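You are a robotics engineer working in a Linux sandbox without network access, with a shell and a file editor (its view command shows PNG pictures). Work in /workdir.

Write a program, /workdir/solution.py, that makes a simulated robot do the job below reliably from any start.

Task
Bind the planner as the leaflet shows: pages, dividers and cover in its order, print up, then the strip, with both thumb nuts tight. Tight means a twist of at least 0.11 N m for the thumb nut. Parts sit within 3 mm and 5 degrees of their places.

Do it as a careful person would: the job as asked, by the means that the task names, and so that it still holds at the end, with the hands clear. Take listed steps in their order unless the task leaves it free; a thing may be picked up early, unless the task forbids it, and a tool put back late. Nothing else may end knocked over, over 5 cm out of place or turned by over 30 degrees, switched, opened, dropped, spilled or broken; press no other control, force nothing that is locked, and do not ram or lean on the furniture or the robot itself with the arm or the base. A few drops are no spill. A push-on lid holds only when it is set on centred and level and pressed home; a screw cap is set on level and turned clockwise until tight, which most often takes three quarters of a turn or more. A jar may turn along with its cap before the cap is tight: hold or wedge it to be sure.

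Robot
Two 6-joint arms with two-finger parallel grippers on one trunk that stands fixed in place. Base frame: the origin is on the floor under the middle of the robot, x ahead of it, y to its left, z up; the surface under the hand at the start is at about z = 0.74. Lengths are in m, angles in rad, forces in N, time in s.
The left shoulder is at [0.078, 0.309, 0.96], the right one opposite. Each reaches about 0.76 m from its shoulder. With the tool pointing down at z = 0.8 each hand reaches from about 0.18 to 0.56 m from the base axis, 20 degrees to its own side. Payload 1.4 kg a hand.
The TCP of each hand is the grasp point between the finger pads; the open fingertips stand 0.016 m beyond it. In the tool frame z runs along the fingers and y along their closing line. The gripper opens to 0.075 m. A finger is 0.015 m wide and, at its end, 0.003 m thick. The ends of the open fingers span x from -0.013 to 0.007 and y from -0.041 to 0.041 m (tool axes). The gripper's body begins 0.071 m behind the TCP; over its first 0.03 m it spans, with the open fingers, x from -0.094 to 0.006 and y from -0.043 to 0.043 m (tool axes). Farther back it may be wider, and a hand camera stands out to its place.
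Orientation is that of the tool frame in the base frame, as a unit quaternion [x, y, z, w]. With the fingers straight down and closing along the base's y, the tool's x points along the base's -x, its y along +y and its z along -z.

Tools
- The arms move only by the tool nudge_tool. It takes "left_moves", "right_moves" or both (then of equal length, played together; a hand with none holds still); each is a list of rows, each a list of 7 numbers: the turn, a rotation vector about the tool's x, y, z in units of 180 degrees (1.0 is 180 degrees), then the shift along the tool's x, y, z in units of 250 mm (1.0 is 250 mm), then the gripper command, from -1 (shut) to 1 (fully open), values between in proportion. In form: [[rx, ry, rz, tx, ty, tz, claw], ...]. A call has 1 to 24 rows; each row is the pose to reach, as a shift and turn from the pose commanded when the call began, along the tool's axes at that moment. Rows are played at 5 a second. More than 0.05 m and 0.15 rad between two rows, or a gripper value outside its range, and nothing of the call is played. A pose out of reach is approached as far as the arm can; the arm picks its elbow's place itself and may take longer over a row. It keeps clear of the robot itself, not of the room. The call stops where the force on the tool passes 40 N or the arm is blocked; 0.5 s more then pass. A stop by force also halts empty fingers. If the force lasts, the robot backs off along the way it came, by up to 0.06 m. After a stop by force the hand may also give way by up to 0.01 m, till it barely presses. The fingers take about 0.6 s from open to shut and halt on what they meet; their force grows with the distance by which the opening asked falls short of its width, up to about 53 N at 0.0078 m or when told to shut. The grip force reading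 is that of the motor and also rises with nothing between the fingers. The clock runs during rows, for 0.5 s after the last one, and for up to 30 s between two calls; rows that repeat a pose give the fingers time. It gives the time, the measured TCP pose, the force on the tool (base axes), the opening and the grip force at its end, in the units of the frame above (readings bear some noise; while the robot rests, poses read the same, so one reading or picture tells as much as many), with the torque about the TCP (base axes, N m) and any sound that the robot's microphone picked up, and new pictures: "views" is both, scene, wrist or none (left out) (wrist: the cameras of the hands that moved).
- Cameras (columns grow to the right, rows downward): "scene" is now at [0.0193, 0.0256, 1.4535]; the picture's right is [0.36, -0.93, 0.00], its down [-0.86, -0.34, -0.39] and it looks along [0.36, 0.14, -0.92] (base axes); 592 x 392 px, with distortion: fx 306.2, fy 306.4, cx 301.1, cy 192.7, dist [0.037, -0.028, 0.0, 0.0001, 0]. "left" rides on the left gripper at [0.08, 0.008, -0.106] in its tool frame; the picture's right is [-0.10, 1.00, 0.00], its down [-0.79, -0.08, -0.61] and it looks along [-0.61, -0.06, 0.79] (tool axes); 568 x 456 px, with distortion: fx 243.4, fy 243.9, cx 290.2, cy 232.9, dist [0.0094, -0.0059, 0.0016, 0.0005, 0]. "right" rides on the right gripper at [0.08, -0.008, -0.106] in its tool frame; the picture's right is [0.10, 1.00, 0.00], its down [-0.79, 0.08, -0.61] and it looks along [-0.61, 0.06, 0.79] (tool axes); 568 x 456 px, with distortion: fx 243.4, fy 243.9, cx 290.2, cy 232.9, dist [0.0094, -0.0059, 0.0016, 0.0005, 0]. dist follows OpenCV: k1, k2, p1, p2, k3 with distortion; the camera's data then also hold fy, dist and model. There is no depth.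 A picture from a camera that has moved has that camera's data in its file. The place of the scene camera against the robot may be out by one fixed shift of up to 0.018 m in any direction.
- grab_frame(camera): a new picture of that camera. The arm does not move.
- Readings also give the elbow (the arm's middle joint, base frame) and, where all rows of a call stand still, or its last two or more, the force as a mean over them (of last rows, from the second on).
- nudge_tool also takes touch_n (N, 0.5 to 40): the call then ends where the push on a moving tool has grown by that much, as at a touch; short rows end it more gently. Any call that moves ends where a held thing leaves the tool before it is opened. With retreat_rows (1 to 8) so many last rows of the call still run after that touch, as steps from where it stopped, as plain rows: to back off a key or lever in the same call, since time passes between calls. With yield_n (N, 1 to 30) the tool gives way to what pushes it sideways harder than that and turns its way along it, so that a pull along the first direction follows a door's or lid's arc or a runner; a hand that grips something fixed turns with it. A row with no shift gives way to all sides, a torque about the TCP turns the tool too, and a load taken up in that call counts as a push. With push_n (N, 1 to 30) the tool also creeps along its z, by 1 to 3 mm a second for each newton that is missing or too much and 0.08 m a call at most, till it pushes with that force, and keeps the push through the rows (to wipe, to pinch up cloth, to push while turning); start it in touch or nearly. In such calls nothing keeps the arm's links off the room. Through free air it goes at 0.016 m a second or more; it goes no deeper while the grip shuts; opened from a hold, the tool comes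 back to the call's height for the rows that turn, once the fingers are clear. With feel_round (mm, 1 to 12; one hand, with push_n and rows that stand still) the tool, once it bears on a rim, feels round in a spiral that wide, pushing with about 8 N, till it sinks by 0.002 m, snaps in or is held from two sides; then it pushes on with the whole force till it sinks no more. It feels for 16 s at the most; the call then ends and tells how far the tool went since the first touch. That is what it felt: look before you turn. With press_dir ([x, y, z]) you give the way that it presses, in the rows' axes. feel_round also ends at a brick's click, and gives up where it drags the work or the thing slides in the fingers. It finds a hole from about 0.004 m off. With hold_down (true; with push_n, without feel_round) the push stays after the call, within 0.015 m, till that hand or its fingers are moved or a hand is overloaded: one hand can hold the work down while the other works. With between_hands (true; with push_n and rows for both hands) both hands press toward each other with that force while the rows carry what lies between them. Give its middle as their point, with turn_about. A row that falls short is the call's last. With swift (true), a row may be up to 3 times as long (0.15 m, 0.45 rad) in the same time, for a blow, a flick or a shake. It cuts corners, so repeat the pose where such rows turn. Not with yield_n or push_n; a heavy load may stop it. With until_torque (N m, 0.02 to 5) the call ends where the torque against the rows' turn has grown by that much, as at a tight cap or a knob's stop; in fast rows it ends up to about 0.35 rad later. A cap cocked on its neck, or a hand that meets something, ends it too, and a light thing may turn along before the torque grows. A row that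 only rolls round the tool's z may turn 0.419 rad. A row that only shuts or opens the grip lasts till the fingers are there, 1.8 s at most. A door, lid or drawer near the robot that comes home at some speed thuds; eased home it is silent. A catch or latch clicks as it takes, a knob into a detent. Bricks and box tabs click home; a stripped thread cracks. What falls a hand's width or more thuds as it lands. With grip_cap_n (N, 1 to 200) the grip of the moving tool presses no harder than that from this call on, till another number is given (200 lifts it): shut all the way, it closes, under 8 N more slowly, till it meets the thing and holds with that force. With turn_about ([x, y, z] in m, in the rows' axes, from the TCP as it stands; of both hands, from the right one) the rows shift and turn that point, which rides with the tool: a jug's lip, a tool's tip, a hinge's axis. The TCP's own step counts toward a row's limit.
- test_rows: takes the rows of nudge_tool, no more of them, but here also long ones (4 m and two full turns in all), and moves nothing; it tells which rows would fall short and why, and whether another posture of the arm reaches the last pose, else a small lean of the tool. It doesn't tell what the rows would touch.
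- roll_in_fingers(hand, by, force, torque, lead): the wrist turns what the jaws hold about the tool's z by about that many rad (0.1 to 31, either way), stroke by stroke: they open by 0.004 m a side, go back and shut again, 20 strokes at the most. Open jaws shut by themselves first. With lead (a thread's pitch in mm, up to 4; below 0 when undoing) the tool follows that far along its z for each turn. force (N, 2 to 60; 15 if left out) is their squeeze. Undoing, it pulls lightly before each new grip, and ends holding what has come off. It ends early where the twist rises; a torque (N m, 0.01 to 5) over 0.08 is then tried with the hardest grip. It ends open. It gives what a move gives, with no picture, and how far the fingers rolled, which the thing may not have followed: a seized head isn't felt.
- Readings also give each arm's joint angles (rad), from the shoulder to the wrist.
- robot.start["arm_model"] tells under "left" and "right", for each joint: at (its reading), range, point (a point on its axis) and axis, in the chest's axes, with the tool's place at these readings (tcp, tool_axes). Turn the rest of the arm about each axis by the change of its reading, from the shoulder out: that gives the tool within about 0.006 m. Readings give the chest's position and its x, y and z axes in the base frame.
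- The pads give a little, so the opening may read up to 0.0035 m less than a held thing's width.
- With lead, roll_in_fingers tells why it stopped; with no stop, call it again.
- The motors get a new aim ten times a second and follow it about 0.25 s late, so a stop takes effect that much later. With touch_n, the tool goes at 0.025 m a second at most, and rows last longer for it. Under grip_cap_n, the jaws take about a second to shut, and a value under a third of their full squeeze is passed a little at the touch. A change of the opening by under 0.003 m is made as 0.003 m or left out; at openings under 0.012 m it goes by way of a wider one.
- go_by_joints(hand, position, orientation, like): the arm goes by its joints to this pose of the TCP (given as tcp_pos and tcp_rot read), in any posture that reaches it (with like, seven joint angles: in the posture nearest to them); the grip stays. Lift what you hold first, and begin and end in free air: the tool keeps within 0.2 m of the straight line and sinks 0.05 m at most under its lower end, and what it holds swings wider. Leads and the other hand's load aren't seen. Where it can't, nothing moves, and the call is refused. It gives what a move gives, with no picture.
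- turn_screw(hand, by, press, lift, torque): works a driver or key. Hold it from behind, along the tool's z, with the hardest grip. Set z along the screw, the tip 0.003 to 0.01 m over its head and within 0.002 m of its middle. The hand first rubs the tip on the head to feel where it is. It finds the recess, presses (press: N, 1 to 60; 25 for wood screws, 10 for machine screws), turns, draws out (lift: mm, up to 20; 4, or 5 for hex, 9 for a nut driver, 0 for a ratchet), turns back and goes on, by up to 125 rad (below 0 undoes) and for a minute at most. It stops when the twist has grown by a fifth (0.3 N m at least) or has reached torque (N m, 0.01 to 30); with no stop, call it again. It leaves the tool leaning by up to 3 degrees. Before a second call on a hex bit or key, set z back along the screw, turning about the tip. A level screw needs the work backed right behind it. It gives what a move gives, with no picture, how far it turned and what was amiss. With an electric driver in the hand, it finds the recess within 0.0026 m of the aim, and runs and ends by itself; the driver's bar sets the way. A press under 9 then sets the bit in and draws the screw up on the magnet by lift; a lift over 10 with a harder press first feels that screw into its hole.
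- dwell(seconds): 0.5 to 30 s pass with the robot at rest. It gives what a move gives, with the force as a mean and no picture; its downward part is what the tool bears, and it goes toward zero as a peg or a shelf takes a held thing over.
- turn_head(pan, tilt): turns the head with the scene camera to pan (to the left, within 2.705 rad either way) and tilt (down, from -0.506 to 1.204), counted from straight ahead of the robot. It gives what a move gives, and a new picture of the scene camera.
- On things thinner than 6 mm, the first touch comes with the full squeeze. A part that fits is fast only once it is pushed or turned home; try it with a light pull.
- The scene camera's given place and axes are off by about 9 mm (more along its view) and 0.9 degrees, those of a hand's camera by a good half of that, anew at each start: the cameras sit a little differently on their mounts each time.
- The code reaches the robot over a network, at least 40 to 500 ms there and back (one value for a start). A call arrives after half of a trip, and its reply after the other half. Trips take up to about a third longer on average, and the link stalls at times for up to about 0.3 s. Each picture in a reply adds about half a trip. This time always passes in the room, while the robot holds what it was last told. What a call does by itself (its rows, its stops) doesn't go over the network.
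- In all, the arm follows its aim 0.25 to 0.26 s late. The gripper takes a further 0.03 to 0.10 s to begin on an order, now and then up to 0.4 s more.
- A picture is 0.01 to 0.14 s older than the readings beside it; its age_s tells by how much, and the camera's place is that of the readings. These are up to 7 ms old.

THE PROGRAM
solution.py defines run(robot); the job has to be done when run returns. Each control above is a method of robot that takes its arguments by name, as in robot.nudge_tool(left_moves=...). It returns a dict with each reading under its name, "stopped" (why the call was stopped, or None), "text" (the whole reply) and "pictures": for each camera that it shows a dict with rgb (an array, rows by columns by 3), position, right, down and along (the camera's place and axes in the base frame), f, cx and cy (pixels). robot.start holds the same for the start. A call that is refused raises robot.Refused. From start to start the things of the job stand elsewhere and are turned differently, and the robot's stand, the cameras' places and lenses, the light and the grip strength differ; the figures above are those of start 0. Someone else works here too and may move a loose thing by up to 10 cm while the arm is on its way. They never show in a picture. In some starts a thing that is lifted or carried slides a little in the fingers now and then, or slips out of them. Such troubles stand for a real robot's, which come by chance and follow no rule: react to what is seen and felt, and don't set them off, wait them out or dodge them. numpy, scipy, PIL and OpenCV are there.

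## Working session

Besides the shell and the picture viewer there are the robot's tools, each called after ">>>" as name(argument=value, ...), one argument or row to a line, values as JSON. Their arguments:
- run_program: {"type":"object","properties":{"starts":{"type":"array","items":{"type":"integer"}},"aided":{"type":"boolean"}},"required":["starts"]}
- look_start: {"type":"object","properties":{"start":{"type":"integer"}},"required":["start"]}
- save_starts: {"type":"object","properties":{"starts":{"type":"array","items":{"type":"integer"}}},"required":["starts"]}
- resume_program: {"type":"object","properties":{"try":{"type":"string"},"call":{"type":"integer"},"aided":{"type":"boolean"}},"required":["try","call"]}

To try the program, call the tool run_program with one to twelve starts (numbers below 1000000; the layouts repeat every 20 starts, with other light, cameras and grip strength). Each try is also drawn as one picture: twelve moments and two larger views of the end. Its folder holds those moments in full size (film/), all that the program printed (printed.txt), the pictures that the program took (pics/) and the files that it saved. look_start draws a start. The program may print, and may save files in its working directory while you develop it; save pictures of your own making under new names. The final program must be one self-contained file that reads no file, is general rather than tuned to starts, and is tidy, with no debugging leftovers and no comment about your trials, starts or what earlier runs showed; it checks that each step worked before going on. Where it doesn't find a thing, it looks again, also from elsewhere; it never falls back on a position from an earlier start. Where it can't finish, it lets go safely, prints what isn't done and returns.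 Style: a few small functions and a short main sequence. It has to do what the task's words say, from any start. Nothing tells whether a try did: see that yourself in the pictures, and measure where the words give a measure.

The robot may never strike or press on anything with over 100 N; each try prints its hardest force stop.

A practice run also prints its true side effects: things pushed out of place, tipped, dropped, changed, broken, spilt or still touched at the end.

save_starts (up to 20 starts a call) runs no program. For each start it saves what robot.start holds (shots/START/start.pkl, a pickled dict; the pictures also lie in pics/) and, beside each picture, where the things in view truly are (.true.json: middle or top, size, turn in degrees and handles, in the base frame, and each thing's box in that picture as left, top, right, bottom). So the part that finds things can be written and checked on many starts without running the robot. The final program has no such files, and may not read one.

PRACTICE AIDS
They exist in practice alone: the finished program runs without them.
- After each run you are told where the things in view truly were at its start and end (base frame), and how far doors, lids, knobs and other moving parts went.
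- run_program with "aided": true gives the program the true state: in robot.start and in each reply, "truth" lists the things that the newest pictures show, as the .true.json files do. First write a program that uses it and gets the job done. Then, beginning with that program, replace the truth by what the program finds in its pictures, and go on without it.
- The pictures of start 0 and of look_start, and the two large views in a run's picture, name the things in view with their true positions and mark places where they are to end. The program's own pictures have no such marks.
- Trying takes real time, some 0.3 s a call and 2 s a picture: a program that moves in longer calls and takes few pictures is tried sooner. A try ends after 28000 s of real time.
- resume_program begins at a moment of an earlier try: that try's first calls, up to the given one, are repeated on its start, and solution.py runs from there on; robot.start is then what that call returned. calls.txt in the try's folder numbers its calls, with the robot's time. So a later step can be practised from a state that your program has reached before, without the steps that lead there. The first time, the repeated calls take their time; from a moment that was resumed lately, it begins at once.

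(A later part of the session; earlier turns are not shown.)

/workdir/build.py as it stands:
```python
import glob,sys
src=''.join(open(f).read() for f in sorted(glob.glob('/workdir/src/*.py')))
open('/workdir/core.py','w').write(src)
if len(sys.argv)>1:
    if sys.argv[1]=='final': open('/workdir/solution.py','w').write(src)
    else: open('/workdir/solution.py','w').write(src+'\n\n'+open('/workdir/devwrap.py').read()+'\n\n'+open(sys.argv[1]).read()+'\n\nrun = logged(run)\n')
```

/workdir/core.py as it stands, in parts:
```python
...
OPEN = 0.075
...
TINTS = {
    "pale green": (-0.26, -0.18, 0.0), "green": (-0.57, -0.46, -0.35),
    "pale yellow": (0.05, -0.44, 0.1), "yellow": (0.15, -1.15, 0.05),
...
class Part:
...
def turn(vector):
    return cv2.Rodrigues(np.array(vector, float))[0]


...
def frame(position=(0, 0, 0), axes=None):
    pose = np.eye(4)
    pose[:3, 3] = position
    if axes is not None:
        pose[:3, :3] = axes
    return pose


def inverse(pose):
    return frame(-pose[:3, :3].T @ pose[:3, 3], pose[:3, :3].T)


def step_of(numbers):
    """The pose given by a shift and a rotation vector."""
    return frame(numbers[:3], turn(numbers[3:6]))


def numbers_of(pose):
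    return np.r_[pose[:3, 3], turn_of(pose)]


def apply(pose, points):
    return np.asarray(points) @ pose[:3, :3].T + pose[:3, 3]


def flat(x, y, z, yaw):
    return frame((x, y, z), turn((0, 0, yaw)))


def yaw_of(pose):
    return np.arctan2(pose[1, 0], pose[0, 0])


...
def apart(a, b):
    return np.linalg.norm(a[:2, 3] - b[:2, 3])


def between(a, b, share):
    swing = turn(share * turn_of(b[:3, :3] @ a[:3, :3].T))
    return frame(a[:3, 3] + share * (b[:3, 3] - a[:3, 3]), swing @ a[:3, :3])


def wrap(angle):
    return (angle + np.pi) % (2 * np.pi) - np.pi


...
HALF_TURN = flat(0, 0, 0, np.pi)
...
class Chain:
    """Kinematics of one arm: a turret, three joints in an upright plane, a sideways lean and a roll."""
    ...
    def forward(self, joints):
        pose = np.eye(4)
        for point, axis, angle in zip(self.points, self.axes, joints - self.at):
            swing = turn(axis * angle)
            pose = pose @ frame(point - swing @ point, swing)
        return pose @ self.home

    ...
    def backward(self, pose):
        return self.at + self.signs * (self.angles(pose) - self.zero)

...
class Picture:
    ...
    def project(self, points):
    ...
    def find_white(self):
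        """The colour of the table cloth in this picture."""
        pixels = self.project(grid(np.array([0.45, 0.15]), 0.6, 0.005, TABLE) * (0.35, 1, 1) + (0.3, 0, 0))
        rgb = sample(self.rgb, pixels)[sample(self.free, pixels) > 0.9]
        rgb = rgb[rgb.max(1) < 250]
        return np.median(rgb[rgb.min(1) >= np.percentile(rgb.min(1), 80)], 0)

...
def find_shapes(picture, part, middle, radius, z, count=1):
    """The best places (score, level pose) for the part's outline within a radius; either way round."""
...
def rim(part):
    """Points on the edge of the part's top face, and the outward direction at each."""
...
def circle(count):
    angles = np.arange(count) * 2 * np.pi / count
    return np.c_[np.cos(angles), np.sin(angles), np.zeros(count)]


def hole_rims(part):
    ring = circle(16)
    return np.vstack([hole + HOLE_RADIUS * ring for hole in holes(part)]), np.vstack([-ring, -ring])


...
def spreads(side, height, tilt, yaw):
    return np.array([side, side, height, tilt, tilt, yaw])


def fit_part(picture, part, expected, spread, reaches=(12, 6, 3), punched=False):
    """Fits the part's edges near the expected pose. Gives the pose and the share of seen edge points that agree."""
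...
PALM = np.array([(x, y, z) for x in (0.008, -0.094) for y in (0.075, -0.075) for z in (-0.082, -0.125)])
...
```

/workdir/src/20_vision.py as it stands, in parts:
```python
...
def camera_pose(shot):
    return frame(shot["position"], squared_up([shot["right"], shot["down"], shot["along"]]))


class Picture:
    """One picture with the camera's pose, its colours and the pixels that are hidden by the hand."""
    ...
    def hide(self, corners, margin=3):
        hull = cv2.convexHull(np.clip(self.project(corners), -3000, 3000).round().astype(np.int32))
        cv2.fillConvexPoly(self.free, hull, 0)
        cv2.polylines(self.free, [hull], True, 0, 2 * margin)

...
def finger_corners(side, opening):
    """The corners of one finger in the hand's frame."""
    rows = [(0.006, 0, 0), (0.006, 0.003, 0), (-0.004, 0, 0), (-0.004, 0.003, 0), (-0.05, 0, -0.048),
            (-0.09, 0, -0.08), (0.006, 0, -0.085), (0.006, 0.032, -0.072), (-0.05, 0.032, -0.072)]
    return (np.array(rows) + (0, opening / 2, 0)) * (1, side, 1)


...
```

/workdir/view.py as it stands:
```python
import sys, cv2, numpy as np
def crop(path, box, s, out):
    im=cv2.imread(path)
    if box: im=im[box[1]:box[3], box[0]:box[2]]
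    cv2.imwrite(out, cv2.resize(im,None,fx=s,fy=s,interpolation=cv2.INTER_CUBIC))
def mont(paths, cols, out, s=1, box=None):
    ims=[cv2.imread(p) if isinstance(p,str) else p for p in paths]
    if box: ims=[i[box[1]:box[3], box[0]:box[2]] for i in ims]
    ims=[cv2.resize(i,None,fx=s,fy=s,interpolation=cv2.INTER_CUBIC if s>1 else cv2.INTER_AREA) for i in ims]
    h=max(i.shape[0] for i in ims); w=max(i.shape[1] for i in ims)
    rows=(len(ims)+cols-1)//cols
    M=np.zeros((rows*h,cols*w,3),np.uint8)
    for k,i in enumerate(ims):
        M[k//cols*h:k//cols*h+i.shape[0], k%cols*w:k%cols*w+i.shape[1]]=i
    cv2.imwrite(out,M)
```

```bash
cd /workdir && cat > src/30_arm.py <<'EOF'


# ---------------------------------------------------------------- arms

TIP = frame((0, 0, 0.016))
BANDS = np.array([0.006, 0.024, 0.018, 0.013, 0.012, 0.015])


def pointing(yaw, pitch=0.0, roll=0.0):
    """A hand that points down, its camera behind it as seen along the yaw, leaning forward by the pitch."""
    return frame(axes=turn((0, 0, yaw)) @ turn((roll, 0, 0)) @ turn((0, np.pi - pitch, 0)))


class Arm:
    """One arm: what its readings truly mean, and moves that allow for the friction in its joints."""

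    def __init__(self, robot, side):
        start = robot.start
        self.robot, self.side = robot, side
        self.chain = Chain(start["arm_model"][side], np.array(start["chest position"]))
        self.offsets, self.sag, self.heading = np.zeros(6), np.zeros(6), np.zeros(6)
        self.read(start)
        self.aim = self.chain.forward(self.joints)
        self.mount = inverse(self.aim) @ camera_pose(start["pictures"][side])
        self.eye = inverse(TIP) @ self.mount
        self.base, self.white, self.claw = np.eye(4), None, OPEN

    def read(self, reply):
        self.reply = reply
        axes = Rotation.from_quat(reply[self.side + "_tcp_rot"]).as_matrix()
        self.joints = self.chain.backward(frame(reply[self.side + "_tcp_pos"], axes))
        self.opening = reply[self.side + "_opening"]

    def hand_at(self, joints):
        return self.base @ self.chain.forward(joints + self.offsets) @ self.mount @ inverse(self.eye)

    def joints_for(self, hand):
        return self.chain.backward(inverse(self.base) @ hand @ self.eye @ inverse(self.mount)) - self.offsets

    @property
    def hand(self):
        return self.hand_at(self.joints)

    def room(self, hand):
        return self.chain.room(self.joints_for(hand))

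    def play(self, aims, **options):
        """Sends the aims to the arm, with rows in between where they lie far apart."""
        rows = []
        for a, b in zip([self.aim] + aims, aims):
            step = numbers_of(inverse(a) @ b)
            count = int(max(np.linalg.norm(step[:3]) / 0.048, np.linalg.norm(step[3:]) / 0.145)) + 1
            rows += [between(a, b, (k + 1) / count) for k in range(count)]
        for first in range(0, len(rows), 24):
            steps = [numbers_of(inverse(self.aim) @ row) for row in rows[first:first + 24]]
            moves = [[*map(float, s[3:] / np.pi), *map(float, s[:3] / 0.25), 2 * self.claw / OPEN - 1] for s in steps]
            self.read(self.robot.nudge_tool(**{self.side + "_moves": moves}, **options))
            self.aim = rows[first + len(steps) - 1]
            if self.reply["stopped"]:
                return False
        return True

    def follow(self, path, rest=4, **options):
        """Moves through the joint angles, each joint's aim ahead of it by what its friction holds back."""
        aims, last, heading = [], self.joints, self.heading
        for joints in path:
            turned = np.where(abs(joints - last) > 3e-4, np.sign(joints - last), heading)
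            if not aims:
                aims.append(self.chain.forward(last + self.sag + 0.8 * BANDS * turned))
            aims.append(self.chain.forward(joints + self.sag + BANDS * turned))
            last, heading = joints, turned
        self.heading = heading
        done = self.play(aims + aims[-1:] * rest, **options)
        if done and rest > 2:
            self.sag += np.clip(last - self.joints, -0.01, 0.01) * 0.7
        return done

    def move(self, target, step=0.03, **options):
        """Moves the hand along a straight line."""
        start = self.hand
        change = numbers_of(inverse(start) @ target)
        count = int(max(np.linalg.norm(change[:3]) / step, np.linalg.norm(change[3:]) / 0.11)) + 1
        return self.follow([self.joints_for(between(start, target, (k + 1) / count)) for k in range(count)], **options)

    def grip(self, opening, **options):
        self.claw = opening
        self.play([self.aim] * 3, **options)

    def look(self):
        """A new picture of the hand's camera, with the hand itself masked."""
        shot = self.robot.grab_frame(camera=self.side)["pictures"][self.side]
        picture = Picture(shot, self.hand @ self.eye, self.white)
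        for corners in (finger_corners(1, self.opening), finger_corners(-1, self.opening), PALM):
            picture.hide(apply(self.hand, corners))
        return picture
EOF
cat > devwrap.py <<'EOF'
import pickle as _pickle, traceback as _tb, time as _time
np.set_printoptions(precision=4, suppress=True, linewidth=170)
LOG = []
def _strip(r):
    r = dict(r)
    if r.get('pictures'):
        r['pictures'] = {c: dict(p, rgb=cv2.imencode('.png', p['rgb'])[1]) for c, p in r['pictures'].items()}
    return r
def note(tag, **kw):
    LOG.append(dict(call='note', tag=tag, kw=kw, r={}))
class _Proxy:
    def __init__(s, robot):
        s._r = robot; s.start = robot.start; s.Refused = robot.Refused; s.truth = {}
        s._see(robot.start)
    def _see(s, r):
        for t in r.get('truth') or []:
            s.truth[t['name']] = t
    def __getattr__(s, name):
        f = getattr(s._r, name)
        def call(**kw):
            try:
                r = f(**kw)
            except s.Refused as e:
                LOG.append(dict(call=name, kw=kw, r={}, refused=str(e))); raise
            s._see(r)
            LOG.append(dict(call=name, kw=kw, r=_strip(r)))
            return r
        return call
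def logged(main):
    def run(robot):
        t0 = _time.process_time()
        try:
            main(_Proxy(robot))
        except Exception:
            print(_tb.format_exc())
        print('calls', sum(e['call'] != 'note' for e in LOG), 'cpu %.0f' % (_time.process_time() - t0))
        if not hasattr(robot, 'replaying'):
            _pickle.dump((_strip(robot.start), LOG), open('log.pkl', 'wb'))
    return run
def true_pose(t):
    return flat(t['centre'][0], t['centre'][1], t['foot_top_z'][1], np.radians(t['yaw']))
EOF
cat > lg.py <<'EOF'
import sys,pickle,glob,cv2,numpy as np
from view import mont
def undo(r):
    for p in (r.get('pictures') or {}).values():
        if p['rgb'].ndim<3: p['rgb']=cv2.imdecode(p['rgb'],1)
    return r
def rundir(run): return glob.glob(f'/workdir/runs/{run}*')[0]
def load(run,decode=True):
    st,log=pickle.load(open(rundir(run)+'/log.pkl','rb'))
    undo(st)
    if decode:
        for e in log: undo(e['r'])
    return st,log
def pics(log):
    out=[];tag='';n=0
    for e in log:
        tag=e.get('tag',tag)
        if e.get('call')!='note': n+=1
        out+=[(f'{n} {tag}',c,p) for c,p in (e['r'].get('pictures') or {}).items()]
    return out
def lab(t,p):
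    if p['rgb'].ndim<3: p['rgb']=cv2.imdecode(p['rgb'],1)
    im=p['rgb'][...,::-1].copy(); cv2.putText(im,str(t),(5,20),0,0.6,(0,0,255),2); return im
if __name__=='__main__':
    st,log=load(sys.argv[1],False); P=list(enumerate(pics(log)))
    if len(sys.argv)>2:
        if sys.argv[2]=='l':
            for i,(t,c,p) in P: print(i,t,c)
            sys.exit()
        P=eval('P[%s]'%sys.argv[2]) if ':' in sys.argv[2] else [P[int(i)] for i in sys.argv[2].split(',')]
    mont([lab(f'#{i} {t}',p) for i,(t,c,p) in P],4 if len(P)>9 else 3,'/workdir/v/b.png',0.75 if len(P)>9 else 1)
EOF
cat > e1.py <<'EOF'
def view(arm, point, height, yaw, pitch, roll):
    hand = pointing(yaw, pitch, roll)
    ray = hand[:3, :3] @ (-0.25, 0, 1)
    camera = np.array(point) - ray * height / -ray[2]
    return frame(camera - hand[:3, :3] @ arm.eye[:3, 3], hand[:3, :3])

def run(robot):
    rng = np.random.default_rng(0)
    for side, name in (('left', 'green page block'), ('right', 'pink divider')):
        arm = Arm(robot, side)
        P = true_pose(robot.truth[name])
        T = pointing(0); T[:3, 3] = (0.33, P[1, 3], 0.90)
        tool = T @ inverse(TIP)
        t0 = arm.reply['t']
        r = robot.go_by_joints(hand=side, position=list(tool[:3, 3]), orientation=list(Rotation.from_matrix(tool[:3, :3]).as_quat()))
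        arm.read(r); arm.aim = tool
        print(r['t'] - t0, r['text'][:160].replace('\n', ' '), arm.chain.backward(tool) - arm.joints)
        n = 0
        while n < 22:
            V = view(arm, P[:3, 3] + rng.uniform(-.02, .02, 3) * (1, 1, 0), rng.uniform(.15, .25), rng.uniform(-1.2, 1.2), rng.uniform(-.2, .55), rng.uniform(-.3, .3))
            if arm.room(V) < 0.1 or V[2, 3] < 0.80: continue
            n += 1
            arm.move(V)
            print(side, n, 'err mrad', np.round((arm.joints - arm.joints_for(V)) * 1000, 1), arm.heading, np.round(arm.sag * 1000, 1), arm.reply['stopped'])
            note('view', side=side, joints=arm.joints, heading=arm.heading, P=P)
            arm.look()
        T[:3, 3] = (0.25, P[1, 3] + (0.1 if side == 'left' else -0.1), 0.92)
        arm.move(T)
EOF
python3 build.py e1.py
```

```text
(no output)
```

>>> run_program(
  starts=[1,2],
  aided=true,
)

```text
start 1: the program ran to its end; ended at 188 s after 92 calls; force stops 0; side effects: none; picture: runs/009_start1/film.png
truly, at the start (base frame, m): planner back cover middle [0.516, 0.165, 0.764], turned 130.0 degrees; green page block middle [0.419, 0.425, 0.756], turned 4.0 degrees; green divider middle [0.412, -0.222, 0.753], turned 1.0 degrees; yellow page block middle [0.425, 0.337, 0.756], turned 4.0 degrees; yellow divider middle [0.408, -0.046, 0.753], turned 1.0 degrees; pink page block middle [0.413, 0.513, 0.756], turned 4.0 degrees; pink divider middle [0.41, -0.134, 0.753], turned 1.0 degrees; planner front cover middle [0.569, 0.435, 0.753], turned -86.0 degrees; binding strip middle [0.558, -0.181, 0.754], turned -89.0 degrees; thumb nut middle [0.35, 0.032, 0.747], turned -173.0 degrees; thumb nut middle [0.522, -0.031, 0.751],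 turned -66.0 degrees; brown divider tray middle [0.462, -0.133, 0.746], turned -89.0 degrees; grey page tray middle [0.474, 0.429, 0.746], turned -86.0 degrees
truly, at the end (base frame, m): planner back cover middle [0.516, 0.165, 0.764], turned 130.0 degrees; green page block middle [0.419, 0.425, 0.756], turned 4.0 degrees; green divider middle [0.412, -0.222, 0.753], turned 1.0 degrees; yellow page block middle [0.425, 0.337, 0.756], turned 4.0 degrees; yellow divider middle [0.408, -0.046, 0.753], turned 1.0 degrees; pink page block middle [0.413, 0.513, 0.756], turned 4.0 degrees; pink divider middle [0.41, -0.134, 0.753], turned 1.0 degrees; planner front cover middle [0.569, 0.435, 0.753], turned -86.0 degrees; binding strip middle [0.558, -0.181, 0.754], turned -89.0 degrees; thumb nut middle [0.35, 0.032, 0.747], turned -173.0 degrees; thumb nut middle [0.522, -0.031, 0.751], turned -66.0 degrees; brown divider tray middle [0.462, -0.133, 0.746], turned -89.0 degrees; grey page tray middle [0.474, 0.429, 0.746], turned -86.0 degrees
 1.] [ 0.8  0.6  0.7 -4.5  2.3 -3.7] None
right 2 err mrad [ -3.6  -8.7   6.5   3.1   4.5 -11.2] [-1. -1.  1. -1. -1. -1.] [ 3.3  6.6 -3.9 -6.6 -0.8  3.3] None
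right 3 err mrad [ 1.7 10.2 -3.7 -5.2 -2.6 -5.7] [ 1.  1. -1.  1. -1. -1.] [ 2.1 -0.4 -1.3 -3.   1.   7.2] None
right 4 err mrad [-0.7 -2.2  3.3 -3.3  1.7 -1.4] [-1. -1.  1.  1. -1. -1.] [ 2.6  1.2 -3.6 -0.7 -0.2  8.2] None
right 5 err mrad [ 5.2  5.4 -5.  -2.7  2.7 12.7] [ 1.  1. -1.  1.  1.  1.] [-1.1 -2.6 -0.1  1.3 -2.1  1.2] None
right 6 err mrad [ 2.5 -5.4  9.1  0.7  1.4  3.2] [ 1. -1.  1. -1. -1. -1.] [-2.8  1.2 -6.4  0.7 -3.1 -1. ] None
right 7 err mrad [-2.2 -6.8 -2.7 -7.6 -0.5  2.9] [ 1. -1.  1.  1.  1.  1.] [-1.3  6.  -4.6  6.1 -2.7 -3.1] None
right 8 err mrad [ -7.1  16.   -9.6  11.6   1.7 -11.2] [ 1.  1. -1.  1.  1. -1.] [ 3.7 -1.   2.2 -0.9 -3.9  3.9] None
right 9 err mrad [ 5.   4.  -1.9  5.5 -5.   9.2] [-1.  1. -1.  1. -1.  1.] [ 0.2 -3.8  3.5 -4.8 -0.4 -2.6] None
right 10 err mrad [  4.  -16.5  10.2  -6.5   7.2  -4.3] [-1. -1.  1.  1. -1. -1.] [-2.6  3.2 -3.5 -0.2 -5.5  0.5] None
right 11 err mrad [ -2.    5.   13.4 -13.5  -3.9  -4.5] [ 1.  1. -1.  1.  1. -1.] [ -1.2  -0.4 -10.5   6.8  -2.8   3.6] None
right 12 err mrad [ 4.  -3.9  6.2 -1.4 -0.3  9.4] [ 1.  1. -1.  1.  1.  1.] [ -4.    2.3 -14.9   7.7  -2.6  -3. ] None
right 13 err mrad [  1.5   9.4 -12.3   5.2   1.3  -3.4] [ 1. -1.  1. -1.  1. -1.] [-5.1 -4.2 -7.9  4.1 -3.5 -0.6] None
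right 14 err mrad [ -5.2   3.5 -13.4   9.4  -4.3   2.7] [-1.  1. -1.  1.  1.  1.] [-1.5 -6.7 -0.9 -2.4 -0.4 -2.4] None
right 15 err mrad [ -3.  -11.8   4.3   3.2  -0.5   2.4] [-1. -1.  1. -1. -1.  1.] [ 0.6  0.3 -3.9 -4.6 -0.1 -4.1] None
right 16 err mrad [ 9.2  9.  -5.  -6.2 -1.7  3.9] [ 1.  1. -1.  1.  1.  1.] [-5.8 -6.  -0.4 -0.3  1.1 -6.8] None
right 17 err mrad [ -8.8  -2.6   2.2  -2.9  -3.3 -14.1] [-1.  1. -1.  1. -1. -1.] [ 0.3 -4.1 -2.   1.7  3.4  0.2] None
right 18 err mrad [-0.9 -7.   8.6  0.8  6.8  2.1] [-1. -1.  1.  1.  1.  1.] [ 1.   0.7 -8.   1.2 -1.3 -1.3] None
right 19 err mrad [ 2.7  2.9  0.8 -3.6 -1.4 -5.5] [ 1.  1. -1.  1.  1. -1.] [-0.9 -1.3 -8.6  3.7 -0.4  2.5] None
right 20 err mrad [ -1.1   2.7 -17.   10.8  -0.7  -1.8] [-1.  1. -1.  1. -1. -1.] [-0.2 -3.3 -1.6 -3.3  0.2  3.8] None
right 21 err mrad [ -0.9 -15.1  11.3  -3.3  -1.9  -3. ] [-1. -1.  1. -1. -1. -1.] [ 0.5  3.7 -8.6 -1.   1.5  5.8] None
right 22 err mrad [  0.6  11.5 -15.6   8.8   2.4  11.4] [-1.  1. -1. -1.  1.  1.] [ 0.1 -3.3 -1.6 -7.1 -0.1 -1.2] None
calls 92 cpu 3

start 2: the program ran to its end; ended at 163 s after 93 calls; force stops 0; side effects: none; picture: runs/009_start2/film.png
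truly, at the start (base frame, m): planner back cover middle [0.441, 0.102, 0.764], turned -125.0 degrees; green page block middle [0.347, 0.365, 0.756], turned 15.0 degrees; green divider middle [0.348, -0.263, 0.753], turned 0.0 degrees; yellow page block middle [0.369, 0.28, 0.756], turned 15.0 degrees; yellow divider middle [0.348, -0.087, 0.753], turned 0.0 degrees; pink page block middle [0.324, 0.45, 0.756], turned 15.0 degrees; pink divider middle [0.348, -0.175, 0.753], turned 0.0 degrees; planner front cover middle [0.492, 0.403, 0.753], turned -75.0 degrees; binding strip middle [0.495, -0.225, 0.754], turned -90.0 degrees; thumb nut middle [0.526, -0.072, 0.751], turned -166.0 degrees; thumb nut middle [0.512, -0.022, 0.747], turned 15.0 degrees; brown divider tray middle [0.4, -0.175, 0.746], turned -90.0 degrees; grey page tray middle [0.4, 0.379, 0.746], turned -75.0 degrees
truly, at the end (base frame, m): planner back cover middle [0.441, 0.102, 0.764], turned -125.0 degrees; green page block middle [0.347, 0.365, 0.756], turned 15.0 degrees; green divider middle [0.348, -0.263, 0.753], turned 0.0 degrees; yellow page block middle [0.369, 0.28, 0.756], turned 15.0 degrees; yellow divider middle [0.348, -0.087, 0.753], turned 0.0 degrees; pink page block middle [0.324, 0.45, 0.756], turned 15.0 degrees; pink divider middle [0.348, -0.175, 0.753], turned 0.0 degrees; planner front cover middle [0.492, 0.403, 0.753], turned -75.0 degrees; binding strip middle [0.495, -0.225, 0.754], turned -90.0 degrees; thumb nut middle [0.526, -0.072, 0.751], turned -166.0 degrees; thumb nut middle [0.512, -0.022, 0.747], turned 15.0 degrees; grey page tray middle [0.4, 0.379, 0.746], turned -75.0 degrees; brown divider tray middle [0.4, -0.175, 0.746], turned -90.0 degrees
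 3.9 -2.4 -2.1 -0.2] [ 1.  1. -1.  1.  1.  1.] [ 0.6 -4.8 -2.7  1.7  1.4  0.1] None
right 2 err mrad [-3.9 -0.3  0.8  1.   1.3 -3.6] [-1.  1. -1.  1. -1. -1.] [ 3.4 -4.5 -3.3  0.9  0.5  2.6] None
right 3 err mrad [  0.9 -12.6   0.7   4.3   0.2   4.4] [ 1. -1.  1.  1.  1.  1.] [ 2.7  2.5 -3.7 -2.1  0.3 -0.5] None
right 4 err mrad [  3.1  11.   15.7 -17.4   4.4  -0. ] [-1.  1.  1. -1. -1. -1.] [  0.6  -4.5 -10.7   4.9  -2.8  -0.5] None
right 5 err mrad [ 0.9 -3.7 -3.7  4.7 -4.1 -8.6] [ 1.  1. -1.  1. -1. -1.] [-0.  -1.9 -8.1  1.6  0.1  5.6] None
right 6 err mrad [  5.3 -15.2   0.3   1.1   1.9   6. ] [-1. -1.  1.  1. -1. -1.] [-3.7  5.1 -8.4  0.9 -1.2  1.4] None
right 7 err mrad [-0.9  7.9 -4.7 -0.6 -0.6 -2.1] [ 1.  1. -1.  1.  1. -1.] [-3.1 -0.5 -5.1  1.3 -0.8  2.9] None
right 8 err mrad [-2.9  1.  -5.  -4.5 -0.8  6.3] [-1. -1.  1. -1.  1.  1.] [-1.1 -1.1 -1.6  4.4 -0.2 -1.5] None
right 9 err mrad [ 1.9 -8.3  5.3  2.9  3.  -3.3] [ 1. -1.  1. -1. -1. -1.] [-2.5  4.7 -5.3  2.4 -2.3  0.8] None
right 10 err mrad [  1.9 -16.3 -11.3   0.4  -0.9   4.7] [ 1. -1. -1.  1.  1.  1.] [-3.9 11.7  1.7  2.1 -1.7 -2.5] None
right 11 err mrad [-6.  22.1  0.9  6.7 -2.3 -6.8] [ 1.  1. -1.  1.  1. -1.] [ 0.3  4.7  1.1 -2.5 -0.1  2.3] None
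right 12 err mrad [ 0.4  9.8  0.6  1.  -3.4  2.2] [-1.  1. -1.  1. -1.  1.] [ 0.1 -2.1  0.7 -3.2  2.3  0.7] None
right 13 err mrad [  2.5 -16.2   2.1   1.9   7.7  -1.6] [-1. -1. -1.  1. -1. -1.] [-1.6  4.9 -0.8 -4.5 -3.1  1.8] None
right 14 err mrad [ 5.5 11.5  3.8 -2.5  0.5  4.4] [ 1.  1. -1.  1.  1. -1.] [-5.5 -2.1 -3.4 -2.8 -3.4 -1.3] None
right 15 err mrad [-1.6 -1.   3.  -8.9 -4.2  4.4] [ 1.  1. -1. -1.  1.  1.] [-4.4 -1.4 -5.5  3.5 -0.5 -4.3] None
right 16 err mrad [-2.5 -3.6 -5.5  5.6  2.8 -8.3] [ 1. -1.  1. -1.  1. -1.] [-2.6  1.1 -1.7 -0.4 -2.4  1.5] None
right 17 err mrad [ 0.1  8.  -1.1  4.4  0.1  7.8] [-1.  1. -1.  1.  1.  1.] [-2.6 -4.5 -0.9 -3.5 -2.5 -4. ] None
right 18 err mrad [-1.5 -9.1  1.2  0.6  1.5 -0.4] [-1. -1.  1. -1. -1.  1.] [-1.6  1.8 -1.8 -3.9 -3.5 -3.7] None
right 19 err mrad [ 1.2  6.6  4.  -4.5 -6.  -2.5] [ 1.  1. -1.  1.  1.  1.] [-2.5 -2.8 -4.6 -0.7  0.6 -1.9] None
right 20 err mrad [-3.  -1.8  0.3 -2.7  1.1 -8.5] [-1.  1. -1.  1. -1. -1.] [-0.4 -1.5 -4.8  1.2 -0.1  4. ] None
right 21 err mrad [-0.4 -7.1  3.4  5.   2.8  6.5] [-1. -1.  1.  1.  1.  1.] [-0.1  3.5 -7.3 -2.3 -2.1 -0.5] None
right 22 err mrad [ 1.7  9.9 -7.9  1.3 -4.9 -3.7] [ 1.  1. -1.  1.  1. -1.] [-1.3 -3.5 -1.7 -3.2  1.4  2.1] None
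calls 93 cpu 3
```

```bash
cd /workdir && head -3 runs/009_start1/printed.txt | cut -c1-400; grep -n "t:" runs/009_start1/printed.txt | cut -c1-300; cat > t4.py <<'EOF'
from core import *; from lg import *
np.set_printoptions(precision=1, suppress=True, linewidth=160)
class R: pass
for run in ('009_start1','009_start2'):
  st,log=load(run,False); rb=R(); rb.start=st
  arms={s:Arm(rb,s) for s in ('left','right')}; D={s:[] for s in arms}
  for e in log:
    if e['call']=='go_by_joints':
        a=arms[e['kw']['hand']]; a.aim=frame(e['kw']['position'],Rotation.from_quat(e['kw']['orientation']).as_matrix())
    if e['call']=='nudge_tool':
        s='left' if 'left_moves' in e['kw'] else 'right'; a=arms[s]
        rows=[a.aim@step_of(np.r_[np.array(m[3:6])*.25,np.array(m[:3])*np.pi]) for m in e['kw'][s+'_moves']]
        a.aim=rows[-1]; a.read(e['r'])
        Q=np.array([a.chain.backward(r) for r in rows])
        if len(Q)>6: D[s].append((Q[-1]-a.joints,Q[-5]-Q[-6],Q[-6]-Q[-7],a.joints))
  for s in arms:
    d=np.array(D[s])*1000
    for j in range(6):
        o=np.argsort(d[:,1,j]); print(run,s,j,' '.join('%.0f:%.0f'%(d[k,1,j],d[k,0,j]) for k in o))
EOF
python3 t4.py
```

```text
1.0 t: 1.0 left_tcp_pos: [0.3186, 0.4238, 0.9162] left_tcp_rot: [0.011, 1.0, -0.004, -0.016] left_wrist_force: [-2.6, -1.4, -2.0] left_torque: [0.02, 0.06, -0.06] l [ 0.0043  0.012  -0.021  -0.0237 -0.0049  0.0262]
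left 1 err mrad [ 0.1 11.6 -5.4  6.   0.6  3.2] [ 1.  1.  1. -1.  1.  1.] [-0.1 -7.   3.7 -4.2 -0.4 -2.2] None
left 2 err mrad [  1.4 -11.8   9.3  -4.6  -0.8  -3. ] [-1.  1. -1.  1. -1. -1.] [-1.1  0.  -2.7 -1.   0.2 -0.2] None
1:1.0 t: 1.0 left_tcp_pos: [0.3186, 0.4238, 0.9162] left_tcp_rot: [0.011, 1.0, -0.004, -0.016] left_wrist_force: [-2.6, -1.4, -2.0] left_torque: [0.02, 0.06, -0.06] l [ 0.0043  0.012  -0.021  -0.0237 -0.0049  0.0262]
24:90.8 t: 90.8 left_tcp_pos: [0.2491, 0.5277, 0.9402] left_tcp_rot: [-0.001, 1.0, 0.002, 0.004] left_wrist_force: [-0.5, -0.9, -2.0] left_torque: [0.0, -0.02, 0.02] le [ 0.0066  0.0104 -0.0024 -0.0241  0.0125  0.0427]Traceback (most recent call last):
  File "/workdir/t4.py", line 5, in <module>
    st,log=load(run,False); rb=R(); rb.start=st
           ~~~~^^^^^^^^^^^
  File "/workdir/lg.py", line 9, in load
    st,log=pickle.load(open(rundir(run)+'/log.pkl','rb'))
                       ~~~~^^^^^^^^^^^^^^^^^^^^^^^^^^^^^
FileNotFoundError: [Errno 2] No such file or directory: '/workdir/runs/009_start1/log.pkl'
```

```bash
cd /workdir && ls -la runs/009_start1 runs/009_start2 runs/008_start0; ls runs; tail -3 runs/009_start1/printed.txt; ls runs/009_start1/pics | wc -l; ls -la *.pkl
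```

```text
runs/008_start0:
total 15672
drwxr-xr-x  4 agent agent     4096 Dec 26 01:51 .
drwxr-xr-x 11 agent agent     4096 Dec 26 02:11 ..
-rw-r--r--  1 agent agent      366 Jan  1  1970 calls.txt
drwxr-xr-x  2 agent agent     4096 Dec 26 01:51 film
-rw-r--r--  1 agent agent  1325003 Jan  1  1970 film.png
-rw-r--r--  1 agent agent 14688542 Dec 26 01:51 log.pkl
drwxr-xr-x  2 agent agent     4096 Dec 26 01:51 pics
-rw-r--r--  1 agent agent     2331 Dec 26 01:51 printed.txt
-rw-r--r--  1 agent agent     1694 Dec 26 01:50 solution.py

runs/009_start1:
total 1600
drwxr-xr-x  4 agent agent    4096 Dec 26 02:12 .
drwxr-xr-x 11 agent agent    4096 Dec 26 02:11 ..
-rw-r--r--  1 agent agent    1964 Jan  1  1970 calls.txt
drwxr-xr-x  2 agent agent    4096 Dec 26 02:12 film
-rw-r--r--  1 agent agent 1578027 Jan  1  1970 film.png
drwxr-xr-x  2 agent agent    4096 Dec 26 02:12 pics
-rw-r--r--  1 agent agent    5492 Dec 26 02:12 printed.txt
-rw-r--r--  1 agent agent   24700 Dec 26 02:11 solution.py

runs/009_start2:
total 1608
drwxr-xr-x  4 agent agent    4096 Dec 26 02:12 .
drwxr-xr-x 11 agent agent    4096 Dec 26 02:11 ..
-rw-r--r--  1 agent agent    1977 Jan  1  1970 calls.txt
drwxr-xr-x  2 agent agent    4096 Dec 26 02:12 film
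-rw-r--r--  1 agent agent 1588116 Jan  1  1970 film.png
drwxr-xr-x  2 agent agent    4096 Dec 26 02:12 pics
-rw-r--r--  1 agent agent    5522 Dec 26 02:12 printed.txt
-rw-r--r--  1 agent agent   24700 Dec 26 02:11 solution.py
002_start1
003_start0
004_start1
005_start1
006_start2
007_start2
008_start0
009_start1
009_start2
right 21 err mrad [ -0.9 -15.1  11.3  -3.3  -1.9  -3. ] [-1. -1.  1. -1. -1. -1.] [ 0.5  3.7 -8.6 -1.   1.5  5.8] None
right 22 err mrad [  0.6  11.5 -15.6   8.8   2.4  11.4] [-1.  1. -1. -1.  1.  1.] [ 0.1 -3.3 -1.6 -7.1 -0.1 -1.2] None
calls 92 cpu 3
94ls: cannot access '*.pkl': No such file or directory
```

```bash
cd /workdir && sed -i "s/if not hasattr(robot, 'replaying'):/if type(robot).__name__ != 'Replay':/" devwrap.py && python3 - <<'EOF'
s=open('src/30_arm.py').read()
old=s[s.index('        count = int(max(np.linalg.norm(change[:3]) / step'):s.index('    def grip(')]
new='''        span = max(np.linalg.norm(change[:3]) / step, np.linalg.norm(change[3:]) / 0.11, 1e-6)
        left = [rest for rest in [*np.arange(int(span) + 1, 0, -1) - 0.2, 0.4, 0.2, 0.08] if rest < span - 0.05]
        return self.follow([self.joints_for(between(start, target, 1 - k / span)) for k in left + [0]], **options)

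'''
open('src/30_arm.py','w').write(s.replace(old,new))
EOF
sed -i "s/^            print(side, n.*$//" e1.py && python3 build.py e1.py
```

```text
(no output)
```

>>> run_program(
  starts=[1,2,5],
  aided=true,
)

```text
start 1: the program ran to its end; ended at 218 s after 93 calls; force stops 0; side effects: none; picture: runs/010_start1/film.png
truly, at the start (base frame, m): planner back cover middle [0.516, 0.165, 0.764], turned 130.0 degrees; green page block middle [0.419, 0.425, 0.756], turned 4.0 degrees; green divider middle [0.412, -0.222, 0.753], turned 1.0 degrees; yellow page block middle [0.425, 0.337, 0.756], turned 4.0 degrees; yellow divider middle [0.408, -0.046, 0.753], turned 1.0 degrees; pink page block middle [0.413, 0.513, 0.756], turned 4.0 degrees; pink divider middle [0.41, -0.134, 0.753], turned 1.0 degrees; planner front cover middle [0.569, 0.435, 0.753], turned -86.0 degrees; binding strip middle [0.558, -0.181, 0.754], turned -89.0 degrees; thumb nut middle [0.35, 0.032, 0.747], turned -173.0 degrees; thumb nut middle [0.522, -0.031, 0.751], turned -66.0 degrees; brown divider tray middle [0.462, -0.133, 0.746], turned -89.0 degrees; grey page tray middle [0.474, 0.429, 0.746], turned -86.0 degrees
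truly, at the end (base frame, m): planner back cover middle [0.516, 0.165, 0.764], turned 130.0 degrees; green page block middle [0.419, 0.425, 0.756], turned 4.0 degrees; green divider middle [0.412, -0.222, 0.753], turned 1.0 degrees; yellow page block middle [0.425, 0.337, 0.756], turned 4.0 degrees; yellow divider middle [0.408, -0.046, 0.753], turned 1.0 degrees; pink page block middle [0.413, 0.513, 0.756], turned 4.0 degrees; pink divider middle [0.41, -0.134, 0.753], turned 1.0 degrees; planner front cover middle [0.569, 0.435, 0.753], turned -86.0 degrees; binding strip middle [0.558, -0.181, 0.754], turned -89.0 degrees; thumb nut middle [0.35, 0.032, 0.747], turned -173.0 degrees; thumb nut middle [0.522, -0.031, 0.751], turned -66.0 degrees; brown divider tray middle [0.462, -0.133, 0.746], turned -89.0 degrees; grey page tray middle [0.474, 0.429, 0.746], turned -86.0 degrees
1.1 t: 1.1 left_tcp_pos: [0.3189, 0.424, 0.9162] left_tcp_rot: [0.012, 1.0, -0.004, -0.017] left_wrist_force: [-2.4, -1.4, -1.9] left_torque: [0.02, 0.06, -0.06] le [ 0.0039  0.0092 -0.0177 -0.0259 -0.0057  0.0278]
105.2 t: 105.2 left_tcp_pos: [0.2503, 0.526, 0.9387] left_tcp_rot: [0.002, 1.0, 0.003, 0.005] left_wrist_force: [-0.5, -1.2, -2.0] left_torque: [0.0, -0.02, 0.02] lef [ 0.0043  0.0107 -0.0017 -0.0243  0.0098  0.0424]
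calls 93 cpu 3

start 2: the program ran to its end; ended at 192 s after 94 calls; force stops 0; side effects: none; picture: runs/010_start2/film.png
truly, at the start (base frame, m): planner back cover middle [0.441, 0.102, 0.764], turned -125.0 degrees; green page block middle [0.347, 0.365, 0.756], turned 15.0 degrees; green divider middle [0.348, -0.263, 0.753], turned 0.0 degrees; yellow page block middle [0.369, 0.28, 0.756], turned 15.0 degrees; yellow divider middle [0.348, -0.087, 0.753], turned 0.0 degrees; pink page block middle [0.324, 0.45, 0.756], turned 15.0 degrees; pink divider middle [0.348, -0.175, 0.753], turned 0.0 degrees; planner front cover middle [0.492, 0.403, 0.753], turned -75.0 degrees; binding strip middle [0.495, -0.225, 0.754], turned -90.0 degrees; thumb nut middle [0.526, -0.072, 0.751], turned -166.0 degrees; thumb nut middle [0.512, -0.022, 0.747], turned 15.0 degrees; brown divider tray middle [0.4, -0.175, 0.746], turned -90.0 degrees; grey page tray middle [0.4, 0.379, 0.746], turned -75.0 degrees
truly, at the end (base frame, m): planner back cover middle [0.441, 0.102, 0.764], turned -125.0 degrees; green page block middle [0.347, 0.365, 0.756], turned 15.0 degrees; green divider middle [0.348, -0.263, 0.753], turned 0.0 degrees; yellow page block middle [0.369, 0.28, 0.756], turned 15.0 degrees; yellow divider middle [0.348, -0.087, 0.753], turned 0.0 degrees; pink page block middle [0.324, 0.45, 0.756], turned 15.0 degrees; pink divider middle [0.348, -0.175, 0.753], turned 0.0 degrees; planner front cover middle [0.492, 0.403, 0.753], turned -75.0 degrees; binding strip middle [0.495, -0.225, 0.754], turned -90.0 degrees; thumb nut middle [0.526, -0.072, 0.751], turned -166.0 degrees; thumb nut middle [0.512, -0.022, 0.747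], turned 15.0 degrees; grey page tray middle [0.4, 0.379, 0.746], turned -75.0 degrees; brown divider tray middle [0.4, -0.175, 0.746], turned -90.0 degrees
1.0 t: 1.0 left_tcp_pos: [0.3277, 0.3679, 0.9231] left_tcp_rot: [0.017, 1.0, 0.001, -0.001] left_wrist_force: [0.8, -0.7, 0.8] left_torque: [0.08, 0.08, 0.02] left_ [ 0.0045  0.0122  0.0137 -0.0274 -0.0024  0.0385]
93.6 t: 93.6 left_tcp_pos: [0.2551, 0.4587, 0.9321] left_tcp_rot: [0.004, 1.0, -0.004, -0.016] left_wrist_force: [-2.5, -2.0, -2.0] left_torque: [-0.03, -0.05, 0.04] [-0.0006 -0.0293  0.0152 -0.0311  0.0103  0.0497]
calls 94 cpu 3

start 5: the program ran to its end; ended at 204 s after 93 calls; force stops 0; side effects: none; picture: runs/010_start5/film.png
truly, at the start (base frame, m): planner back cover middle [0.554, 0.08, 0.764], turned -15.0 degrees; green page block middle [0.414, 0.396, 0.756], turned -7.0 degrees; green divider middle [0.379, -0.216, 0.753], turned -3.0 degrees; yellow page block middle [0.403, 0.309, 0.756], turned -7.0 degrees; yellow divider middle [0.388, -0.041, 0.753], turned -3.0 degrees; pink page block middle [0.425, 0.484, 0.756], turned -7.0 degrees; pink divider middle [0.383, -0.129, 0.753], turned -3.0 degrees; planner front cover middle [0.563, 0.378, 0.753], turned -97.0 degrees; binding strip middle [0.528, -0.186, 0.754], turned -93.0 degrees; thumb nut middle [0.511, -0.014, 0.751], turned 117.0 degrees; thumb nut middle [0.551, -0.032, 0.751], turned -93.0 degrees; brown divider tray middle [0.435, -0.131, 0.746], turned -93.0 degrees; grey page tray middle [0.468, 0.39, 0.746], turned -97.0 degrees
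truly, at the end (base frame, m): planner back cover middle [0.554, 0.08, 0.764], turned -15.0 degrees; green page block middle [0.414, 0.396, 0.756], turned -7.0 degrees; green divider middle [0.379, -0.216, 0.753], turned -3.0 degrees; yellow page block middle [0.403, 0.309, 0.756], turned -7.0 degrees; yellow divider middle [0.388, -0.041, 0.753], turned -3.0 degrees; pink page block middle [0.425, 0.484, 0.756], turned -7.0 degrees; pink divider middle [0.383, -0.129, 0.753], turned -3.0 degrees; planner front cover middle [0.563, 0.378, 0.753], turned -97.0 degrees; binding strip middle [0.528, -0.186, 0.754], turned -93.0 degrees; thumb nut middle [0.511, -0.014, 0.751], turned 117.0 degrees; thumb nut middle [0.551, -0.032, 0.751], turned -93.0 degrees; brown divider tray middle [0.435, -0.131, 0.746], turned -93.0 degrees; grey page tray middle [0.468, 0.39, 0.746], turned -97.0 degrees
1.1 t: 1.1 left_tcp_pos: [0.3238, 0.398, 0.9212] left_tcp_rot: [0.016, 1.0, 0.0, -0.008] left_wrist_force: [0.2, 0.0, -0.1] left_torque: [0.05, 0.09, -0.07] left_op [ 0.0048  0.0117  0.0035 -0.0304 -0.005   0.0368]
98.7 t: 98.7 left_tcp_pos: [0.2513, 0.4965, 0.9403] left_tcp_rot: [0.005, 1.0, 0.003, 0.006] left_wrist_force: [0.8, -1.2, -1.8] left_torque: [0.03, -0.02, 0.01] lef [ 0.0011  0.0076  0.0124 -0.0335  0.0001  0.0491]
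calls 93 cpu 3
```

```bash
cd /workdir && sed -i "s/('009_start1','009_start2')/('010_start1','010_start2')/" t4.py && python3 t4.py
```

```text
010_start1 left 0 -8:-6 -6:-12 -5:-4 -3:-5 -3:-4 -2:-4 -1:-8 -1:-3 -1:-8 -1:-6 -0:-2 0:-7 0:5 1:5 1:7 2:8 2:4 3:3 3:9 3:3 5:3 6:8 6:6
010_start1 left 1 -17:-15 -12:-17 -5:-18 -4:-22 -2:-18 -1:-31 -1:-20 -0:-26 0:-25 0:15 2:19 2:12 3:15 3:20 3:17 4:23 7:28 7:21 9:21 10:19 11:23 11:19 12:14
010_start1 left 2 -22:-22 -14:-16 -14:-18 -12:-5 -11:-23 -11:-15 -10:-20 -8:-17 -7:-16 -3:-18 -3:-18 -2:-15 -1:-17 -0:-11 -0:-20 1:19 1:13 2:14 5:15 5:17 5:8 11:14 11:11
010_start1 left 3 -13:-8 -9:-9 -5:-16 -2:-13 -2:-14 -2:-9 -1:-7 -0:-13 2:5 3:11 3:13 4:8 4:9 4:11 5:8 8:12 8:1 9:7 9:10 10:12 11:11 11:7 17:10
010_start1 left 4 -7:-18 -7:-12 -5:-13 -4:-13 -2:-12 -2:-10 -2:-7 -1:-11 -1:-17 -1:-12 -1:-13 1:7 2:10 2:7 2:7 2:10 2:12 4:15 5:14 5:12 6:10 8:15 9:17
010_start1 left 5 -13:-12 -12:-9 -11:-13 -10:-11 -9:-9 -9:-12 -7:-10 -7:-12 -7:-16 -5:-14 -3:-9 -2:-18 1:7 2:9 2:11 5:9 5:14 6:13 8:14 9:10 9:12 9:10 10:13
010_start1 right 0 -9:-4 -5:-13 -3:-5 -2:-6 -2:-7 -1:-3 -1:-5 -1:-6 -0:-5 -0:-5 -0:-6 0:5 0:8 1:5 1:5 1:2 1:9 2:6 2:4 2:6 4:9 4:7 6:8
010_start1 right 1 -11:-20 -7:-32 -6:-13 -5:-28 -3:-16 -3:-23 -2:-21 -2:-20 -1:-27 -0:-21 0:-17 0:19 1:23 2:23 2:18 4:25 4:17 4:23 5:20 5:20 7:19 10:32 12:21
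010_start1 right 2 -14:-33 -14:-28 -9:-24 -8:-17 -7:-10 -5:-9 -5:-27 -4:-25 -3:-25 -2:-21 -1:-17 -1:-16 -0:10 0:9 1:16 1:13 1:16 3:18 6:13 7:14 9:9 10:18 10:17
010_start1 right 3 -13:-10 -8:-17 -7:-14 -6:-19 -5:-19 -1:-14 -1:-16 1:11 1:11 2:15 2:11 2:15 3:16 4:10 4:16 4:4 4:13 4:3 5:9 6:17 7:19 9:19 11:14
010_start1 right 4 -9:-9 -7:-13 -6:-18 -4:-16 -3:-14 -3:-14 -2:-10 -1:-9 -1:-9 0:-7 0:-8 0:12 1:7 1:15 1:9 1:10 1:10 2:11 2:12 2:6 2:7 7:14 9:13
010_start1 right 5 -11:-12 -10:-12 -9:-10 -8:-12 -8:-10 -8:-8 -7:-13 -6:-11 -6:-12 -6:-12 -6:-12 -5:-12 -1:-10 3:11 8:12 8:11 9:8 9:15 9:15 9:6 9:8 10:10 20:11
010_start2 left 0 -7:-5 -7:-54 -6:-7 -5:-58 -4:-5 -3:-51 -3:-52 -2:-5 -1:-42 -1:-6 -1:-4 -0:-6 0:2 1:8 1:3 2:3 3:9 3:6 4:9 7:9 7:5 7:5 7:25
010_start2 left 1 -20:-6 -18:-24 -15:-114 -7:-111 -3:-22 -3:-14 -2:-22 -1:-20 -0:-19 1:13 2:10 3:19 3:-74 3:-83 3:17 4:-73 5:18 6:-56 7:18 8:18 11:14 12:-52 12:13
010_start2 left 2 -12:-12 -12:40 -10:-16 -10:25 -8:-19 -8:20 -8:-18 -7:-17 -4:33 -3:-16 -3:-15 -1:-15 -0:-15 0:13 1:48 2:31 2:8 2:13 3:8 3:39 5:16 8:16 42:15
010_start2 left 3 -42:-18 -11:-14 -7:-13 -5:-11 -2:19 -0:-20 0:25 0:13 1:10 2:8 4:6 4:13 5:33 5:11 5:11 5:8 7:11 7:11 8:12 8:73 10:6 10:14 11:7
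010_start2 left 4 -8:-13 -6:-60 -5:-17 -5:-61 -3:-55 -3:-12 -2:-13 -1:-12 -1:-49 -1:-15 1:11 1:11 2:14 2:11 2:1 4:15 5:-22 6:15 8:3 8:13 8:28 9:19 16:11
010_start2 left 5 -15:-6 -12:-44 -10:-9 -10:-25 -9:-10 -9:-6 -8:-9 -7:-10 -6:-6 -3:-8 -3:-30 -0:-52 4:15 5:9 5:15 5:-8 6:24 6:10 7:8 8:12 9:6 10:5 103:14
010_start2 right 0 -11:-9 -9:-7 -5:-9 -4:-6 -3:-10 -3:-9 -1:-7 -1:-6 -1:-7 -0:-7 -0:-6 1:5 1:1 1:6 1:-3 3:6 3:4 3:8 3:6 4:6 5:10 5:6 7:4
010_start2 right 1 -7:-21 -7:-11 -5:-11 -5:-25 -4:-17 -2:-20 -2:-19 -2:-20 -2:-14 -1:-21 0:13 1:16 2:12 3:18 4:17 4:20 4:15 4:10 5:15 6:17 7:18 11:13 15:24
010_start2 right 2 -17:-23 -10:-15 -8:-14 -6:-17 -5:-18 -5:-19 -4:-14 -4:-16 -3:-20 -2:-17 -2:-23 -1:-15 -1:-12 -1:-19 0:12 1:12 1:11 2:11 2:9 5:14 6:11 7:11 8:16
010_start2 right 3 -12:-8 -6:-14 -6:-8 -5:-15 -2:-4 0:-6 0:11 0:4 2:5 3:10 3:10 3:12 3:6 4:7 4:7 4:12 4:15 5:12 5:9 6:12 6:13 8:14 10:8
010_start2 right 4 -9:-12 -7:-16 -6:-12 -5:-19 -3:-14 -3:-13 -2:-10 -2:-15 -1:-17 0:-12 0:11 1:11 1:12 1:7 1:12 2:11 2:10 2:14 3:16 4:15 5:13 7:11 9:11
010_start2 right 5 -12:-13 -11:-13 -10:-17 -10:-13 -8:-16 -8:-12 -8:-14 -8:-14 -6:-18 -6:-14 -5:-12 -4:-15 -1:-10 2:10 8:17 8:12 9:7 9:9 10:10 11:10 12:13 13:14 19:13
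```

```bash
cd /workdir && cat > t5.py <<'EOF'
from core import *; from lg import *
np.set_printoptions(precision=1, suppress=True, linewidth=160)
st,log=load('010_start2',False)
seen=set()
for e in log:
    t=e['r'].get('text','')
    if e['call']=='nudge_tool':
        ex=[l for l in t.split('\n') if not l.startswith(('t:','left_','right_','chest','head','truth')) and 'allow a turn' not in l]
        if ex or e['r']['stopped']: print(e['r']['t'],ex,e['r']['stopped'])
EOF
python3 t5.py | cut -c1-600 | head -20
cat > t6.py <<'EOF'
from core import *; from lg import *
np.set_printoptions(precision=1, suppress=True, linewidth=160)
class R: pass
PART={'left':Part('gP','pale green',.008),'right':Part('pD','pink',.002)}
out={}
for run in ('010_start1','010_start2','010_start5'):
  st,log=load(run); rb=R(); rb.start=st
  for side in ('left','right'):
    a=Arm(rb,side); D=[]; ims=[]; br=[]
    for i,e in enumerate(log):
      if e['call']=='note' and e['kw']['side']==side:
        a.joints=e['kw']['joints']; shot=log[i+1]['r']['pictures'][side]
        rb.grab_frame=lambda camera: log[i+1]['r']
        pic=a.look(); pic.white=pic.find_white() if a.white is None else a.white; a.white=pic.white
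        P=e['kw']['P']; part=PART[side]
        sc,F=find_shapes(pic,part,P[:2,3],.04,P[2,3])[0]
        if abs(wrap(yaw_of(F)-yaw_of(P)))>1.5: F=F@HALF_TURN
        G,q=fit_part(pic,part,F,spreads(.01,.01,.06,.1),punched=True)
        D.append((a.joints,e['kw']['heading'],inverse(pic.pose)@G,q,P))
        im=shot['rgb'][...,::-1].copy(); im[pic.free<.5]//=2
        for p in pic.project(apply(G,np.vstack([rim(part)[0],hole_rims(part)[0]]))): cv2.circle(im,tuple(p.round().astype(int)),0,(255,0,0),1)
        cv2.putText(im,'%.2f %.2f'%(sc,q),(5,20),0,.7,(0,0,255),2); ims.append(im); br.append(pic.rgb.max(2))
    print(run,side,a.white,np.array([d[3] for d in D])*100)
    out[run,side]=(D,np.max(br,0))
    mont(ims[:12],4,f'v/c_{run}_{side}.png',.8)
pickle.dump(out,open('cal.pkl','wb'))
EOF
time python3 t6.py
```

```text
69.9 ["left hand out of reach, approached as far as the arm can: row 7 (row 7: the arm would meet the robot's body; short by 0.004 m and 0.017 rad)"] None
010_start1 left [198.4 195.6 202.2] [ 99.4  95.4  98.3  99.4  99.4  98.3 100.   99.4  97.3  87.8  90.1 100.  100.   97.   98.3  98.8  99.4  98.8  99.4  97.1  99.4  98.2]
010_start1 right [218.  196.3 182.5] [96.5 97.7 95.  97.1 96.8 93.  97.1 95.3 93.5 98.3 97.7 95.3 95.8 94.7 97.1 97.1 94.7 96.9 95.9 97.1 97.7 93.4]
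010_start2 left [187.3 172.9 174.1] [ 97.   90.6  98.3  99.4  92.4 100.   83.7  98.8 100.   97.4  73.8  85.7  96.5  97.1 100.   98.5  99.4  57.  100.   97.7  80.2  89.5]
010_start2 right [222.  201.9 184.9] [95.9 97.7 97.7 97.1 67.4 97.7 96.9 96.4 94.2 95.9 97.1 96.2 97.7 95.9 98.  96.3 88.  97.1 94.8 62.7 96.7 96.3]
010_start5 left [163.6 166.  150. ] [99.4 89.7 98.3 98.3 91.3 98.8 98.7 96.4 97.6 98.8 97.9 97.8 98.8 90.8 97.7 86.1 98.  95.7 94.6 97.1 98.3 97.1]
010_start5 right [162.2 150.7 141.9] [96.5 96.5 88.9 97.1 95.5 91.3 96.5 95.3 96.8 96.5 97.7 94.6 93.  94.8 96.5 96.5 90.8 96.2 95.2 97.  97.1 95.3]
real	2m28.981s
user	2m27.301s
sys	0m1.978s
```

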